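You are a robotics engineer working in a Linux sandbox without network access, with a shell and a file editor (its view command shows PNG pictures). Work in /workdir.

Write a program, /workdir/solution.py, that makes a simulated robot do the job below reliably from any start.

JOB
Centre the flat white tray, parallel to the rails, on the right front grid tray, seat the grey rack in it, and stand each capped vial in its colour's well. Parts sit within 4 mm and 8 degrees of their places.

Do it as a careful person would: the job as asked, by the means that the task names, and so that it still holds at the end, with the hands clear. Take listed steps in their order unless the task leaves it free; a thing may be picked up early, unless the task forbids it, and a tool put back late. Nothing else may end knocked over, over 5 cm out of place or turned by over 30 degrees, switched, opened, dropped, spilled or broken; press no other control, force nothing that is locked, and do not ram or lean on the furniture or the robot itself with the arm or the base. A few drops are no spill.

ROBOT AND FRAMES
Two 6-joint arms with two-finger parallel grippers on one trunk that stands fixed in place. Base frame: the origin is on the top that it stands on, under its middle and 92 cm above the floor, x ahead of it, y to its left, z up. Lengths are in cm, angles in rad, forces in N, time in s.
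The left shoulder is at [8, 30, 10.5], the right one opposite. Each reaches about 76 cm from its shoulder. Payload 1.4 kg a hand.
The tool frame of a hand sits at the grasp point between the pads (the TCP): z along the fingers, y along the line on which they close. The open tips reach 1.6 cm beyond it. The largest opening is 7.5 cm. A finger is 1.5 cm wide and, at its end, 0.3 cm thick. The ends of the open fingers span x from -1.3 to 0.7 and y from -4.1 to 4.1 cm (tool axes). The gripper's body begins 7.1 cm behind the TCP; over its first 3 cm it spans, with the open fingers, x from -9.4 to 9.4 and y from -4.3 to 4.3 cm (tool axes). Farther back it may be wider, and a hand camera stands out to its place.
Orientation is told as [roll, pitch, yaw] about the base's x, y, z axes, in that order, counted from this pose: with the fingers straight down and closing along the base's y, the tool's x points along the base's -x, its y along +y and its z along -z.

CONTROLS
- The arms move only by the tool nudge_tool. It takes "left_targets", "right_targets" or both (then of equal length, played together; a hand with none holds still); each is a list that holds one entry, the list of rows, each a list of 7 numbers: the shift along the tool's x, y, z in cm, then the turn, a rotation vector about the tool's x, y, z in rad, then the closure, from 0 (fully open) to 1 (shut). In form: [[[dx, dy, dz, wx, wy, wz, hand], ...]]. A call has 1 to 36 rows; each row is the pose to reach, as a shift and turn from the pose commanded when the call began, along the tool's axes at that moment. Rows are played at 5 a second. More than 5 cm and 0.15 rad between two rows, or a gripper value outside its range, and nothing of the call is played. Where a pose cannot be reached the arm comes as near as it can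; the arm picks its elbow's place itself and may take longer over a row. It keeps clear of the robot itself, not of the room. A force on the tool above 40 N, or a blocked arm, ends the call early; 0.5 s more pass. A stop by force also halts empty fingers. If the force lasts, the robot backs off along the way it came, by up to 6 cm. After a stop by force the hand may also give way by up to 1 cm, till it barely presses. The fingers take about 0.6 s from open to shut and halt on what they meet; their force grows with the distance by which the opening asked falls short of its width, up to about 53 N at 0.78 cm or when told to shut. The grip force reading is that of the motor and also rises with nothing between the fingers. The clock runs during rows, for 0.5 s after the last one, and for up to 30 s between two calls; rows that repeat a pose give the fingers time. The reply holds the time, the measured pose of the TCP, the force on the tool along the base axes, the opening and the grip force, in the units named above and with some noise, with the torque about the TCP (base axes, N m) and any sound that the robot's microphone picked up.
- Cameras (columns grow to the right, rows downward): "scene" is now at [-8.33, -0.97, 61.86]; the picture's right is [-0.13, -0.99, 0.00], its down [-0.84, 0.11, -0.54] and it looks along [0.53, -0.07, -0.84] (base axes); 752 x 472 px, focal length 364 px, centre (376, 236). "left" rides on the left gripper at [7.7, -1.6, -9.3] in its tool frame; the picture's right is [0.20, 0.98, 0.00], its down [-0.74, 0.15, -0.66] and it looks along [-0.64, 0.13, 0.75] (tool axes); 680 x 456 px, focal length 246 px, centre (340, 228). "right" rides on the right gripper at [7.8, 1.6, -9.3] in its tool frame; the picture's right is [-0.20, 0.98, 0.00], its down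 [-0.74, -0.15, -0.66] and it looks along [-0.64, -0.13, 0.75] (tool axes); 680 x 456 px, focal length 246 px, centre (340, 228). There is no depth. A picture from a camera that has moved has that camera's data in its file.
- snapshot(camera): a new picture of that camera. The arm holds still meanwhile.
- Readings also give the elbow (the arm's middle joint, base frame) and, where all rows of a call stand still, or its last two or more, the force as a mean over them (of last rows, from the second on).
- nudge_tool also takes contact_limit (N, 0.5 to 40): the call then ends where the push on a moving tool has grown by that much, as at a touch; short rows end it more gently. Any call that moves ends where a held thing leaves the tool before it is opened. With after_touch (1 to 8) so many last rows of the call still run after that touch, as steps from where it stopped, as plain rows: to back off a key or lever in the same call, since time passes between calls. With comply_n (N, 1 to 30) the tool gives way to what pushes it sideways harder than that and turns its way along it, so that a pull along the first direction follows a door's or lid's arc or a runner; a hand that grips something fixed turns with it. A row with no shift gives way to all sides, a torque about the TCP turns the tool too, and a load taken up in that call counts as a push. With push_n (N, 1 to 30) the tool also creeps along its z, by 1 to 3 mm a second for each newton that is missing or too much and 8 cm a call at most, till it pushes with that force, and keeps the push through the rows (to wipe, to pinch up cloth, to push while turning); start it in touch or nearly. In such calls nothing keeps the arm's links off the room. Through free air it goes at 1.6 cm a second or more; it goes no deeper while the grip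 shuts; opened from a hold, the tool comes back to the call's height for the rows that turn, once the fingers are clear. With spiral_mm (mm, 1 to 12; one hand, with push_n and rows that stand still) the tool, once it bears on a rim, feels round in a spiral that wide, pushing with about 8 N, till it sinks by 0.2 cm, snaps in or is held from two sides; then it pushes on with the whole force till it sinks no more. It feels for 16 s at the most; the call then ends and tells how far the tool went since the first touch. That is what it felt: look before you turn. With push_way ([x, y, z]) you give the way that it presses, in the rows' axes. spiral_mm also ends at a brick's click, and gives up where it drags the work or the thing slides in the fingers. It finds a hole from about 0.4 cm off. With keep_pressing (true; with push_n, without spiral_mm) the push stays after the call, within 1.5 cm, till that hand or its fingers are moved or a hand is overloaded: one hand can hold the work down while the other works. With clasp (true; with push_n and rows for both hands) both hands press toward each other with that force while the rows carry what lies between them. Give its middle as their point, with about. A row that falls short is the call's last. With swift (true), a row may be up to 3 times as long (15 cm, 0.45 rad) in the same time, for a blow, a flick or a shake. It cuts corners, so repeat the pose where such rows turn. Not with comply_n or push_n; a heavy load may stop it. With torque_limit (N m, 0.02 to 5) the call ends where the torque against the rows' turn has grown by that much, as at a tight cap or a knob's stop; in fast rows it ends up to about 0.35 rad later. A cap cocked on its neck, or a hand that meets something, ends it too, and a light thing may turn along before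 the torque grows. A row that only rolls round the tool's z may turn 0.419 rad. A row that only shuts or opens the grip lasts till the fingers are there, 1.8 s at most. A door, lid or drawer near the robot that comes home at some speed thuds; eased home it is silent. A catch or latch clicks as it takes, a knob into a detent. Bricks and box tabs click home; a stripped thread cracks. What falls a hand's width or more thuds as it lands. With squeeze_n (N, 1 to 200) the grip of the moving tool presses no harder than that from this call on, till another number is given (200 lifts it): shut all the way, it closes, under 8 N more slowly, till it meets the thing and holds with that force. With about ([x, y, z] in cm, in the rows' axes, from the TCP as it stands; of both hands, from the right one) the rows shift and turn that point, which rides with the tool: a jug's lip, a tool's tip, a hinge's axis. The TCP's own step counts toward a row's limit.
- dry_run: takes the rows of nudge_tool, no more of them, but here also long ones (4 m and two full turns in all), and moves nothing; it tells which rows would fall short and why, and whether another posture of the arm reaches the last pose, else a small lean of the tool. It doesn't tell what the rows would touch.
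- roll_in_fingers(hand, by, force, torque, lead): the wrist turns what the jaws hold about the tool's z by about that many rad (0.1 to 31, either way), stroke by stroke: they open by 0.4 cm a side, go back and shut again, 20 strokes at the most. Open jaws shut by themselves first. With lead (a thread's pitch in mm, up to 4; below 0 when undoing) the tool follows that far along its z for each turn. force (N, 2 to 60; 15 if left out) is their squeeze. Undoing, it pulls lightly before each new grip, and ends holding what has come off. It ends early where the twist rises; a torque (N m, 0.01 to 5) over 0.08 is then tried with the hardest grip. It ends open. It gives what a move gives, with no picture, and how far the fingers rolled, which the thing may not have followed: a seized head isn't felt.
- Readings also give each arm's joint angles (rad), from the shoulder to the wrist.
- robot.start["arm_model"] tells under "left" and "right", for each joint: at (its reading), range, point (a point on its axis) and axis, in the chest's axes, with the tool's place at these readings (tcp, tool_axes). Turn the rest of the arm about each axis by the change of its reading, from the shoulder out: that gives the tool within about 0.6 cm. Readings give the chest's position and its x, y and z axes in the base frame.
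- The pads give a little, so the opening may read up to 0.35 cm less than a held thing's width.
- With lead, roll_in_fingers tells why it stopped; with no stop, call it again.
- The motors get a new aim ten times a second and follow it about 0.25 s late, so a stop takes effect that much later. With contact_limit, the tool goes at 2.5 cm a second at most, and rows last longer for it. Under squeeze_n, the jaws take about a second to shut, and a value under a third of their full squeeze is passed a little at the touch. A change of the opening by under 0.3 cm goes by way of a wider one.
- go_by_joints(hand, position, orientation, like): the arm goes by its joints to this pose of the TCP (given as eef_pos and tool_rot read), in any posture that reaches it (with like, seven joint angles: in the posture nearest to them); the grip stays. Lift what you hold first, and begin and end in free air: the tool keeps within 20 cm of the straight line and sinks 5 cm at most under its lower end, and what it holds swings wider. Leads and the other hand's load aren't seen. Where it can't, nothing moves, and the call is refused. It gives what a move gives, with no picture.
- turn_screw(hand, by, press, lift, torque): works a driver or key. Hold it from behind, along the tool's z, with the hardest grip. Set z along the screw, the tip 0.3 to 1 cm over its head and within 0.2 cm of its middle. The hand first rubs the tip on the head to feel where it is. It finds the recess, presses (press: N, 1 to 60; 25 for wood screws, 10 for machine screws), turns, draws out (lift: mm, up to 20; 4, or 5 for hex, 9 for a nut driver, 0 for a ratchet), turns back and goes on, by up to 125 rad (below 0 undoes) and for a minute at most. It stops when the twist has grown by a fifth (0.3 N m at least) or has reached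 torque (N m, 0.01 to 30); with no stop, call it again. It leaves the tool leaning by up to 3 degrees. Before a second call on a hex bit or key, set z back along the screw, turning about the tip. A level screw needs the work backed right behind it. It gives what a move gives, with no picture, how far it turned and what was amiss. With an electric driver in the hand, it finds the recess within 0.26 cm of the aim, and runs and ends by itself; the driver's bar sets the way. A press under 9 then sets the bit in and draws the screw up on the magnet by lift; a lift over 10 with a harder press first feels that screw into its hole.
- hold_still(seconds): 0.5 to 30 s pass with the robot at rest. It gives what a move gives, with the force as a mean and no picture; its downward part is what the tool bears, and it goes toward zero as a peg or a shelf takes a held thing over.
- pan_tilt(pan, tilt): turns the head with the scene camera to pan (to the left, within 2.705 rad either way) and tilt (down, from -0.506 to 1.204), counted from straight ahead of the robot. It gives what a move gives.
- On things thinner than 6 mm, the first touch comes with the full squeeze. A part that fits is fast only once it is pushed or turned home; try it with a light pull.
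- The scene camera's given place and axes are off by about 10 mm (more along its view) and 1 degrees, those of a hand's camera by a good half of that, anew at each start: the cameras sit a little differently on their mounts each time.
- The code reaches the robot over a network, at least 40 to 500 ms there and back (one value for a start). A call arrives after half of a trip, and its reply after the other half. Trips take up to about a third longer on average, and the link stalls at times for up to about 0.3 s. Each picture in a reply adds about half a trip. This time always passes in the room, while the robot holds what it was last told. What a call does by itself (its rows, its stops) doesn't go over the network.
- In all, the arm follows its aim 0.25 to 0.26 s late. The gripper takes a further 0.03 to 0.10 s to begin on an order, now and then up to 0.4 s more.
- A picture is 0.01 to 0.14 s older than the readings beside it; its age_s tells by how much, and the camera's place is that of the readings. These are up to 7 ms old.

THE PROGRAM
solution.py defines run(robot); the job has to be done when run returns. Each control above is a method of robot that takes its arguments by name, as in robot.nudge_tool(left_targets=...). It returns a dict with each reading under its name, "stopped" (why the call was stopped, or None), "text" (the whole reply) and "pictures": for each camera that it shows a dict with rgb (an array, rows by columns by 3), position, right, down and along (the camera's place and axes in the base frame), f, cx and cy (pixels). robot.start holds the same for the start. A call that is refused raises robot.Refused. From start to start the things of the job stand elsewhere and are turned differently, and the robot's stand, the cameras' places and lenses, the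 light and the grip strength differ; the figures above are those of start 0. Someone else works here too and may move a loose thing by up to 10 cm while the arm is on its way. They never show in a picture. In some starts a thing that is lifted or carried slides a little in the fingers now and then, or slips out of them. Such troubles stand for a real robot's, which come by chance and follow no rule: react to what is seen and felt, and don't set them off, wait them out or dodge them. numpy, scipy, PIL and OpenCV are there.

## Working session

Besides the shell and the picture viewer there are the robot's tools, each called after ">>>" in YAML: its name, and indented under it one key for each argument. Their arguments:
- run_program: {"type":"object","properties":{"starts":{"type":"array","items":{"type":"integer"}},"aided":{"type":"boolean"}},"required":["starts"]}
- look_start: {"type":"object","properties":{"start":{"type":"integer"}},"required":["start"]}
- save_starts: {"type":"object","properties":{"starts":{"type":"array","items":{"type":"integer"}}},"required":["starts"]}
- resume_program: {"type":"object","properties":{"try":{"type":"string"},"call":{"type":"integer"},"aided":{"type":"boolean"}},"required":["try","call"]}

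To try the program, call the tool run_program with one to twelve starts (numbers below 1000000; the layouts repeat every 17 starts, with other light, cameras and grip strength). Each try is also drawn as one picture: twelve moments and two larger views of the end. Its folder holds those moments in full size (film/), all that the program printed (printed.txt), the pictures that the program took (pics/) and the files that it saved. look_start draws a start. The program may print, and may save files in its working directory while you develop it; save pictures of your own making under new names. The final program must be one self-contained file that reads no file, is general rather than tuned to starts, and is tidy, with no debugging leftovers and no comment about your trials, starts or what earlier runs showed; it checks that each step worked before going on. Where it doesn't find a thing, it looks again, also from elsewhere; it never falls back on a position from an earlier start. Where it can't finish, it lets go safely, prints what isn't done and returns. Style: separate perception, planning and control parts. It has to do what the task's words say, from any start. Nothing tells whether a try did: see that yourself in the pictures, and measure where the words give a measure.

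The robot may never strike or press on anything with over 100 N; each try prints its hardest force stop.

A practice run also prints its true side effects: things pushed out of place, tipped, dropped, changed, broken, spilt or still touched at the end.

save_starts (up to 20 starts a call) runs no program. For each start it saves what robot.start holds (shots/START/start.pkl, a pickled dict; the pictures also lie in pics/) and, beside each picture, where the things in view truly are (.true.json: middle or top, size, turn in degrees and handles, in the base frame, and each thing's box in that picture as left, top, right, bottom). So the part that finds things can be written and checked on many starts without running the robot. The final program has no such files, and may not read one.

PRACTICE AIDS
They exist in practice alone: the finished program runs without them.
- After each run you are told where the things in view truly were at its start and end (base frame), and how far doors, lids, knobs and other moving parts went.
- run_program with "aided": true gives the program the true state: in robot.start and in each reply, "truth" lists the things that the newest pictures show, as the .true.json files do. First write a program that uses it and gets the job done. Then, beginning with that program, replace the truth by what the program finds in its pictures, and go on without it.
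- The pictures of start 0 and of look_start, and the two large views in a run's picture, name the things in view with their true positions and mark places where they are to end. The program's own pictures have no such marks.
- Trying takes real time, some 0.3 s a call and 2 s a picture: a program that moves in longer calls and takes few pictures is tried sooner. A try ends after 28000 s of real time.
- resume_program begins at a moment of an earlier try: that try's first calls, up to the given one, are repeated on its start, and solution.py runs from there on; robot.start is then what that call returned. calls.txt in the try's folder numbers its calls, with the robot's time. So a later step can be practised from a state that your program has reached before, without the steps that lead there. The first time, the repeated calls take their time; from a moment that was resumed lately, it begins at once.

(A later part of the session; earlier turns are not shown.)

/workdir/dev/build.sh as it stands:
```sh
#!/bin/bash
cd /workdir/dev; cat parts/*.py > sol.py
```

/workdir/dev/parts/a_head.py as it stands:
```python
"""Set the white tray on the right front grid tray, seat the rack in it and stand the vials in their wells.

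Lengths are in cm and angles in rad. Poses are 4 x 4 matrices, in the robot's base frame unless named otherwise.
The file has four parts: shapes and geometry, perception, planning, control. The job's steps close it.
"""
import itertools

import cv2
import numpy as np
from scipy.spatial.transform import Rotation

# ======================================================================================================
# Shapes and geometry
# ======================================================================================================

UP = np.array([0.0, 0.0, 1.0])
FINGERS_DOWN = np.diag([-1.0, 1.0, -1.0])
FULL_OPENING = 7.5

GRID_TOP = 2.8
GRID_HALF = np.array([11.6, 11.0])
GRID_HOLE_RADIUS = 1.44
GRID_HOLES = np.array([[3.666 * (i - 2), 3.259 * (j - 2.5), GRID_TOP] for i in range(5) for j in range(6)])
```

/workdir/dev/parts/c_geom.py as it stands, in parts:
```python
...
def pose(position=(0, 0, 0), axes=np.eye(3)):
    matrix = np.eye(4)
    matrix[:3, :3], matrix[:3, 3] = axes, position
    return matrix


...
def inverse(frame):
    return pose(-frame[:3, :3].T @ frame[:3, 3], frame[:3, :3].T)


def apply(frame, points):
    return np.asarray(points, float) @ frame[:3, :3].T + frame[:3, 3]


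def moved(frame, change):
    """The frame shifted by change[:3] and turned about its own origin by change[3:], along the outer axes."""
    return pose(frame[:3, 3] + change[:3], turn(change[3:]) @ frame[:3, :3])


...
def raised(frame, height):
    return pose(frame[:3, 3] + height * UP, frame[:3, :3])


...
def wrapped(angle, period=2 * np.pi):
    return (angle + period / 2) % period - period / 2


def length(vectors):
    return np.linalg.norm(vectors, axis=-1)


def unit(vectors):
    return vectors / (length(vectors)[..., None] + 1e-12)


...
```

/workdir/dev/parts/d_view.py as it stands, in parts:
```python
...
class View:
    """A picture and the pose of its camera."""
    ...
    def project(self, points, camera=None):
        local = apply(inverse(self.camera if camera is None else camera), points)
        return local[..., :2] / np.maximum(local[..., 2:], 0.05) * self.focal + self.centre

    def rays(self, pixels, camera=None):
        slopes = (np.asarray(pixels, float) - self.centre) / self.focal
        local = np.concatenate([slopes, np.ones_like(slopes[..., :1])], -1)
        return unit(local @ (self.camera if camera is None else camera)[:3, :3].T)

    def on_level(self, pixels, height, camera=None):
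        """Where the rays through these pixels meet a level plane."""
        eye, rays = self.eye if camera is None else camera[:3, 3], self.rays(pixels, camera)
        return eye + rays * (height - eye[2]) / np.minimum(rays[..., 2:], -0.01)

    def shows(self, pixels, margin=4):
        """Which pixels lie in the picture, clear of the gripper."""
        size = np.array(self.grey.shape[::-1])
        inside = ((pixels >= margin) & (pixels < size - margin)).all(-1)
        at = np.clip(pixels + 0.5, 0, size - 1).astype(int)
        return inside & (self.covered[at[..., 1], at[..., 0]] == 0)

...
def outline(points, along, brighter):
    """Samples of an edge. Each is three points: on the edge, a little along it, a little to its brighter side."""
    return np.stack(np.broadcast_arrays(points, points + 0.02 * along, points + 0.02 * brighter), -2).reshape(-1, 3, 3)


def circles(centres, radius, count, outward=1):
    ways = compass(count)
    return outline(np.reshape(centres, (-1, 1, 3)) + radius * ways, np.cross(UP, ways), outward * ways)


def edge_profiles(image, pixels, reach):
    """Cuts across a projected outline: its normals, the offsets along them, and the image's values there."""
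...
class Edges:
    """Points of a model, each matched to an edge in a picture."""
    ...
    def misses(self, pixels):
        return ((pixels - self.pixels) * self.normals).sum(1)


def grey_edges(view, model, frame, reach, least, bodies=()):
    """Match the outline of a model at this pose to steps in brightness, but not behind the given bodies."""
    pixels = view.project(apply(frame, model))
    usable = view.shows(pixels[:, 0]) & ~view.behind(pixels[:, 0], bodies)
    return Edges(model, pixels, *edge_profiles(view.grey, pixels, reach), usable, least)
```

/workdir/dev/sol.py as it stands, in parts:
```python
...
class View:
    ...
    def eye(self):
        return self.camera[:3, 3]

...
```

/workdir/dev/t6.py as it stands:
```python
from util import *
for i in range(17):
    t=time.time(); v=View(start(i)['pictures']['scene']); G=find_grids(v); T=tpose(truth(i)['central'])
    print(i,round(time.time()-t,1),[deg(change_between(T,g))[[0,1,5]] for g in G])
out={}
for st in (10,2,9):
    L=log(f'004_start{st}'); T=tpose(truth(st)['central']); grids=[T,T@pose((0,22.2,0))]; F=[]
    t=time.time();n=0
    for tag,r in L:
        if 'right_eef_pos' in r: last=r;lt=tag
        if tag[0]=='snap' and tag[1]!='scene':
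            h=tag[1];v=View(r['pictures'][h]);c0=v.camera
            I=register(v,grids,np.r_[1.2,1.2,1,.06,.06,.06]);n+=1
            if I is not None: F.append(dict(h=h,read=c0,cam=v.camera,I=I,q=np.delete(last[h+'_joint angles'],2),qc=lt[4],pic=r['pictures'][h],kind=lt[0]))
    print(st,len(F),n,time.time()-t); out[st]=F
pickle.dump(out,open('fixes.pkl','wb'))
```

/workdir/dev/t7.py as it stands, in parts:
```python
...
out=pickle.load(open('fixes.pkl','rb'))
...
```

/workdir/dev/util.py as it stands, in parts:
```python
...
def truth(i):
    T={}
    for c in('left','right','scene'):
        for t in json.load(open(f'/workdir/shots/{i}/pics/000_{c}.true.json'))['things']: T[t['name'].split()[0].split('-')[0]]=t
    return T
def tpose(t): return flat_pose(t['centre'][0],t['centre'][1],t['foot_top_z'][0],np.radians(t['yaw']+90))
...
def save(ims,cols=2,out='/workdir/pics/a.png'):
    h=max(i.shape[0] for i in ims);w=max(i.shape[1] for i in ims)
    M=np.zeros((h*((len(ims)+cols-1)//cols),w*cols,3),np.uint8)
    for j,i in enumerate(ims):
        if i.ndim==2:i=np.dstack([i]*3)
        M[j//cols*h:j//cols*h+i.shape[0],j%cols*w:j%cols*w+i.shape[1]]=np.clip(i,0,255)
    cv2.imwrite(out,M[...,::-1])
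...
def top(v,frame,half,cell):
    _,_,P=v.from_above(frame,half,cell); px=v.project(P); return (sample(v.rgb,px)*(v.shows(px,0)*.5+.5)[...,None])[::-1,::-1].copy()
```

```bash
cd /workdir/dev; sed -i 's/^    if i>16.*/    if not G: continue/' t11.py; python3 t11.py | tail -12
cat > t12.py <<'E'
from t7 import *
def hsv(rgb):
    g=rgb.mean(2); m=(g>70)&(rgb.max(2)<245); gain=np.median(rgb[m]/g[m][:,None],0)
    return cv2.cvtColor((rgb/gain).astype(np.float32),cv2.COLOR_RGB2HSV),gain
C=['red','orange','yellow','green','blue','purple']
for st in (10,9):
  for c,hue in zip(C,(0,24,48,132,218,272)):
    T=truth(st)
    if c not in T: continue
    P=np.r_[T[c]['centre'][:2],5.15];A=np.zeros((3,3));b=np.zeros(3);rays=[];cols=[]
    for f in out[st]:
        v=View(f['pic']);v.camera=f['cam'];H,_=hsv(v.rgb)
        m=((H[...,1]>0.4)&(H[...,1]*H[...,2]>35)&(abs(wrapped(H[...,0]-hue,360))<13)).astype(np.uint8); n,lab,s,ce=cv2.connectedComponentsWithStats(m)
        for j in range(1,n):
            if s[j,4]>60 and length(v.on_level(ce[j],5.15)-P)<1.8 and v.shows(ce[j],30): rays.append((v.eye,v.rays(ce[j])));cols.append(np.median(H[lab==j],0))
    if len(rays)<4: continue
    r=least_squares(lambda x:np.concatenate([np.cross(x-e,d) for e,d in rays]),P,loss='cauchy',f_scale=.1)
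    print(st,c,len(rays),r.x-P,np.median(abs(r.fun)).round(3),np.percentile(cols,[0,50,100],axis=0).T.ravel())
E
python3 t12.py
```

```text
red 32 [ -0.74   1.54   5.35   0.4    0.5    0.64 160.46 211.23 243.71]
orange 32 [ 20.56  30.34  41.28   0.39   0.51   0.69 197.75 224.63 255.47]
yellow 32 [ 45.92  53.2   67.16   0.39   0.49   0.68 198.69 227.31 259.88]
green 28 [130.82 133.59 137.69   0.4    0.51   0.57 139.93 170.79 201.25]
blue 32 [215.52 220.32 225.2    0.42   0.51   0.64 162.54 208.49 250.69]
purple 32 [261.7  266.67 270.45   0.3    0.42   0.54 157.9  202.85 240.93]
red 30 [ -1.93   0.52   2.71   0.4    0.53   0.6  149.5  189.52 216.85]
orange 26 [ 20.31  25.05  29.76   0.44   0.58   0.66 179.15 217.86 241.49]
yellow 26 [ 44.93  50.69  56.9    0.44   0.57   0.66 190.79 218.65 244.87]
green 26 [134.15 136.75 138.79   0.4    0.49   0.54 109.77 138.81 178.02]
blue 28 [220.92 223.01 224.66   0.55   0.64   0.7  137.81 154.74 197.91]
purple 26 [258.8  263.23 265.72   0.44   0.51   0.55 116.66 140.91 181.27]
10 red 13 [-0.34 -0.18  0.11] 0.046 [  2.     2.57   2.89   0.6    0.66   0.77 175.45 192.35 212.96]
10 orange 17 [-0.35 -0.05 -0.03] 0.041 [ 24.84  27.95  30.49   0.54   0.71   0.8  177.28 220.11 238.01]
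10 yellow 16 [-0.38  0.02 -0.08] 0.05 [ 49.89  51.58  56.25   0.5    0.74   0.84 188.76 213.85 244.39]
10 blue 16 [-0.27 -0.06 -0.11] 0.032 [218.69 222.38 223.94   0.51   0.68   0.77 183.95 205.97 227.  ]
10 purple 12 [-0.27 -0.02 -0.  ] 0.043 [263.64 264.99 267.86   0.44   0.59   0.63 157.84 184.69 221.38]
9 red 18 [-0.21  0.08 -0.03] 0.012 [  1.65   2.04   2.35   0.54   0.74   0.78 132.31 157.82 199.72]
9 orange 21 [-0.21  0.05 -0.07] 0.022 [ 22.68  25.38  29.47   0.58   0.78   0.86 186.38 209.27 225.03]
9 yellow 33 [-0.2  -0.03 -0.03] 0.014 [ 45.89  52.7   55.4    0.53   0.75   0.87 189.82 216.89 236.08]
9 green 10 [-0.31  0.06 -0.03] 0.022 [132.89 134.24 134.65   0.52   0.58   0.66 114.29 132.99 155.37]
9 blue 16 [-0.27  0.06 -0.05] 0.013 [221.22 222.96 224.7    0.61   0.74   0.77 149.06 178.24 191.25]
9 purple 19 [-0.24  0.09 -0.01] 0.018 [262.62 265.09 266.06   0.48   0.6    0.65 133.6  155.12 204.62]
```

```bash
cd /workdir/dev; cat > t13.py <<'E'
from t7 import *
def rect(a,b,z,sg,inset):
    o=[];N=[]
    for n,h,l,k in(((1,0,0),a,b,30),((-1,0,0),a,b,30),((0,1,0),b,a,10),((0,-1,0),b,a,10)):
        n=np.array(n,float);t=np.cross(UP,n);o.append(outline(n*h+UP*z+t*np.linspace(-l+inset,l-inset,k)[:,None],t,sg*n));N+=[n]*k
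    return np.concatenate(o),np.array(N)
def model(g):
    a0,b0,z0,a1,b1,zt,z1,a2,b2,z1b,z2=g
    return [rect(a0,b0,z0,-1,1.5),rect(a1,b1,zt,1,.6),rect(a1,b1,z1,-1,.6),rect(a2,b2,z1b,1,.4),rect(a2,b2,z2,-1,.4)]
g0=np.array([4.65,16.05,1.75,3.65,15.05,1.8,1.1,2.6,14,1.1,.4])
for st in (9,10):
    T=tpose(truth(st)['flat']);G=tpose(truth(st)['central']);V=[]
    holes=circles(np.concatenate([apply(x,GRID_HOLES) for x in (G,G@pose((0,22.2,0)))]),1.44,16)
    for f in out[st]:
        v=View(f['pic']);v.camera=f['cam']; v.c0=f['cam']
        if v.shows(v.project(apply(T,model(g0)[0][0][:,0]))).mean()>0.3 and length(v.eye-T[:3,3])<36 and f['h']=='right':
            v.covered=cv2.dilate((cv2.morphologyEx((v.grey<70).astype(np.uint8),cv2.MORPH_OPEN,np.ones((3,3)))),np.ones((1,1)))*0
            v.ge=grey_edges(v,holes[length(holes[:,0]-v.eye)<36],np.eye(4),1.5,15)
            e=grey_edges(v,model(g0)[0][0],T,6,30)
            if e.found.sum()>0.4*e.sought: V.append(v)
    X=np.r_[g0,np.zeros(3+6*len(V))]
    for reach in(6,4,3,2,2):
        E=[];Tt=moved(T,np.r_[X[11:13],0,0,0,X[13]])
        for i,v in enumerate(V):
            v.camera=moved(v.c0,X[14+6*i:20+6*i]); eye=apply(inverse(Tt),v.eye); m=model(X[:11])
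            vis=np.concatenate([(unit(eye-o[:,0])*n).sum(1)<(-0.25 if k else 2) for k,(o,n) in enumerate(m)])
            e=grey_edges(v,np.concatenate([o for o,n in m])[vis],Tt,reach,12);E.append((np.flatnonzero(vis)[e.found],e))
        def res(X):
            P=apply(moved(T,np.r_[X[11:13],0,0,0,X[13]]),np.concatenate([o for o,n in model(X[:11])])[:,0]);o=[]
            for i,(v,(idx,e)) in enumerate(zip(V,E)):
                c=moved(v.c0,X[14+6*i:20+6*i]);o+=[e.misses(v.project(P[idx],c)),v.ge.misses(v.project(v.ge.points,c))]
            return np.concatenate(o+[(X[:11]-g0)])
        s=least_squares(res,X,loss='cauchy',f_scale=reach/5,x_scale='jac',max_nfev=15);X=s.x
    print(st,len(V),X[:14],np.median(abs(s.fun)),[len(i) for i,e in E])
    if st==9:
        ims=[]
        for i,v in enumerate(V[:6]):
            v.camera=moved(v.c0,X[14+6*i:20+6*i]);ims.append(top(v,raised(T,1.1),(7,19),0.05))
        save(ims,2)
E
python3 t13.py
```

```text
9 14 [ 4.76 16.27  1.68  3.71 15.24  1.67  0.98  2.67 14.17  1.05  0.31  0.   -0.27  0.  ] 0.14928103220708294 [276, 138, 71, 214, 149, 186, 60, 63, 273, 156, 111, 152, 109, 98]
10 12 [ 4.83 16.49  1.65  3.74 15.43  1.59  0.93  2.67 14.34  1.    0.27  0.08 -0.5   0.  ] 0.3280423116461895 [108, 158, 228, 178, 85, 77, 157, 68, 115, 151, 115, 104]
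```

View /workdir/pics/a.png

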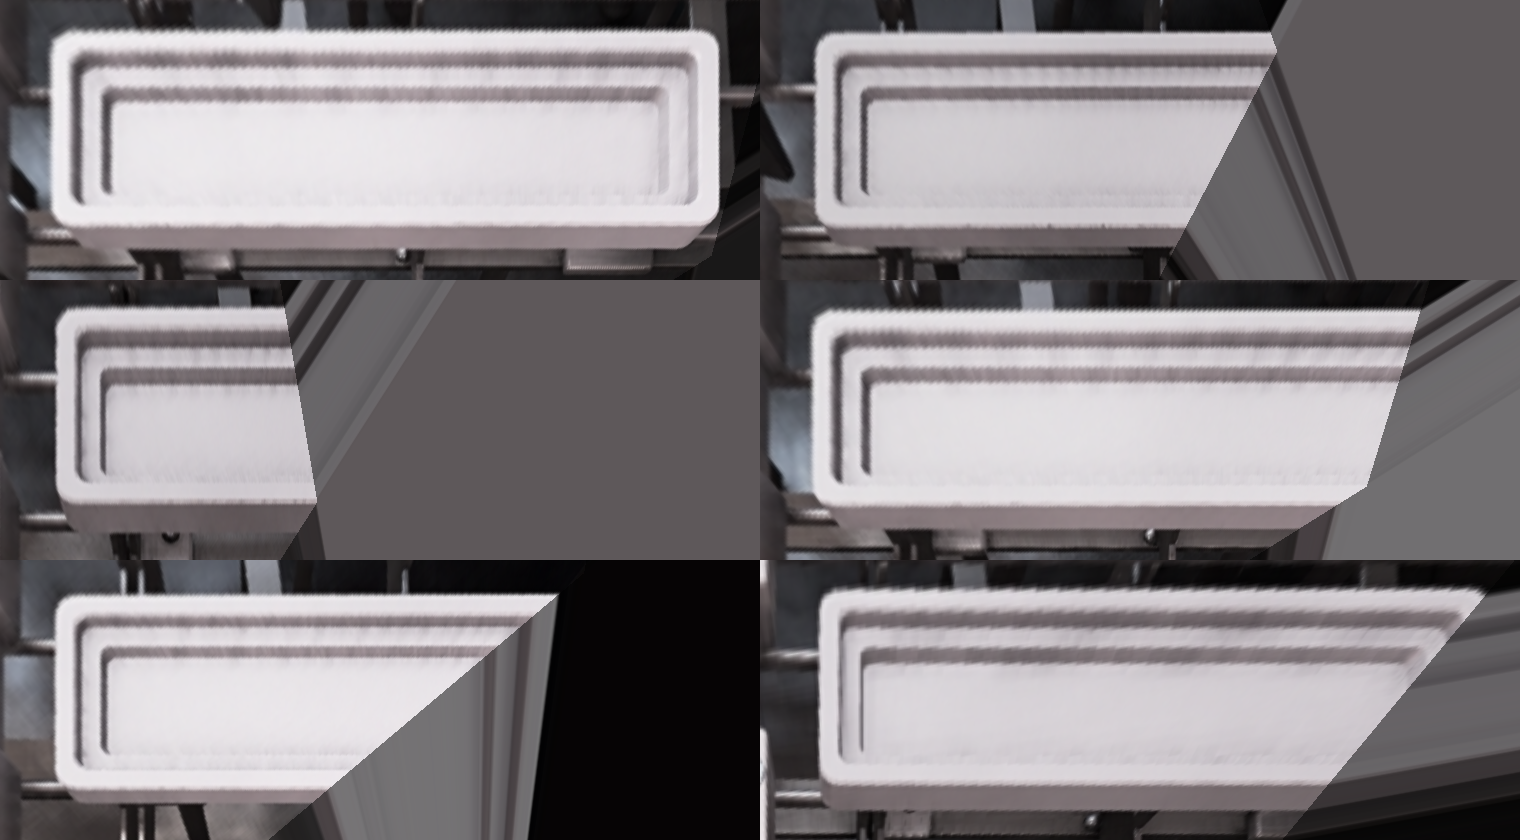

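```bash
cd /workdir/dev; sed -i 's/3.666 \*/3.645 */; s/3.259 \*/3.245 */; s/RADIUS = 1.44/RADIUS = 1.43/' parts/a_head.py; ./build.sh; python3 t6.py | tail -3; cat > t14.py <<'E'
from t7 import *
HUES=np.radians([1,27,52,135,222,265]);C=['red','orange','yellow','green','blue','purple']
def chan(v,k):
    rgb=v.rgb;g=rgb.mean(2); m=(g>70)&(rgb.max(2)<245); gain=np.median(rgb[m]/g[m][:,None],0)
    return ((rgb/gain)@np.cos(HUES[k]-np.radians([0,120,240]))).astype(np.float32)
def ce(v,k,m,T,reach):
    px=v.project(apply(T,m)); return Edges(m,px,*edge_profiles(chan(v,k),px,reach),v.shows(px[:,0]),20)
def rings(g,k): return np.r_[circles([0,(2.5-k)*g[0],g[3]],g[1],24,-1),circles([0,(2.5-k)*g[0],g[3]],g[2],24,1)]
for st in (9,10):
    T=tpose(truth(st)['grey']);V=[]
    for f in out[st]:
        v=View(f['pic']);v.camera=v.c0=f['cam']
        if length(v.eye-T[:3,3])<30 and sum(ce(v,k,rings([4.5,2.1,1.5,2.4],k),T,5).found.sum() for k in range(6))>100: V.append(v)
    X=np.r_[4.5,2.1,1.5,2.4,np.zeros(6*len(V))]
    for reach in(7,5,3,2):
        E=[]
        for i,v in enumerate(V):
            v.camera=moved(v.c0,X[4+6*i:10+6*i]);E+=[(i,v,k,ce(v,k,rings(X,k),T,reach)) for k in range(6)]
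        s=least_squares(lambda X:np.concatenate([e.misses(v.project(apply(T,rings(X,k)[e.found,0]),moved(v.c0,X[4+6*i:10+6*i]))) for i,v,k,e in E]+[X[4:]/np.tile([1,1,1,.05,.05,.05],len(V)),[(X[3]-2.4)*100]]),X,loss='soft_l1',f_scale=.5,x_scale='jac',max_nfev=15);X=s.x
    print(st,len(V),X[:4],np.median(abs(s.fun)))
ims=[]
for st in (9,):
  for k,c in enumerate(C):
    P=np.r_[truth(st)[c]['centre'][:2],0];R=[]
    for f in out[st]:
        v=View(f['pic']);v.camera=f['cam']
        if not v.shows(v.project(P+5*UP),30) or length(v.eye-P)>24: continue
        X=np.r_[0,0,1.1]
        for reach in(6,3,2):
            e=ce(v,k,circles(P+[X[0],X[1],5.12],X[2],32,-1),np.eye(4),reach)
            if e.found.sum()<28: break
            s=least_squares(lambda X:e.misses(v.project(circles(P+[X[0],X[1],5.12],X[2],32,-1)[e.found,0])),X);X=s.x
        else:
            R.append(X); d=unit(v.eye-P-5*UP); side=unit(np.cross(UP,d))
            if d[2]<0.85 and len(ims)<6: print(d[2]);ims.append(top(v,pose(P+[X[0],X[1],2.5],np.c_[UP,side,np.cross(UP,side)]),(4.5,2),0.02))
    print(c,np.median(R,0),len(R))
save(ims,6)
E
python3 t14.py
```

```text
10 41 47 3.559743642807007
2 44 47 3.2899270057678223
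9 45 47 3.331369638442993
9 6 [4.5  2.05 1.44 2.4 ] 0.06734101188228923
10 5 [4.51 2.06 1.44 2.4 ] 0.12024706482777336
red nan 0
0.7843326870922857
orange [-0.08  0.03  1.16] 2
0.810211752734463
yellow [-0.07 -0.    1.17] 1
green nan 0
blue nan 0
purple nan 0
numpy/_core/fromnumeric.py:3860: RuntimeWarning: Mean of empty slice.
  return _methods._mean(a, axis=axis, dtype=dtype,
numpy/_core/_methods.py:144: RuntimeWarning: invalid value encountered in scalar divide
  ret = ret.dtype.type(ret / rcount)
```

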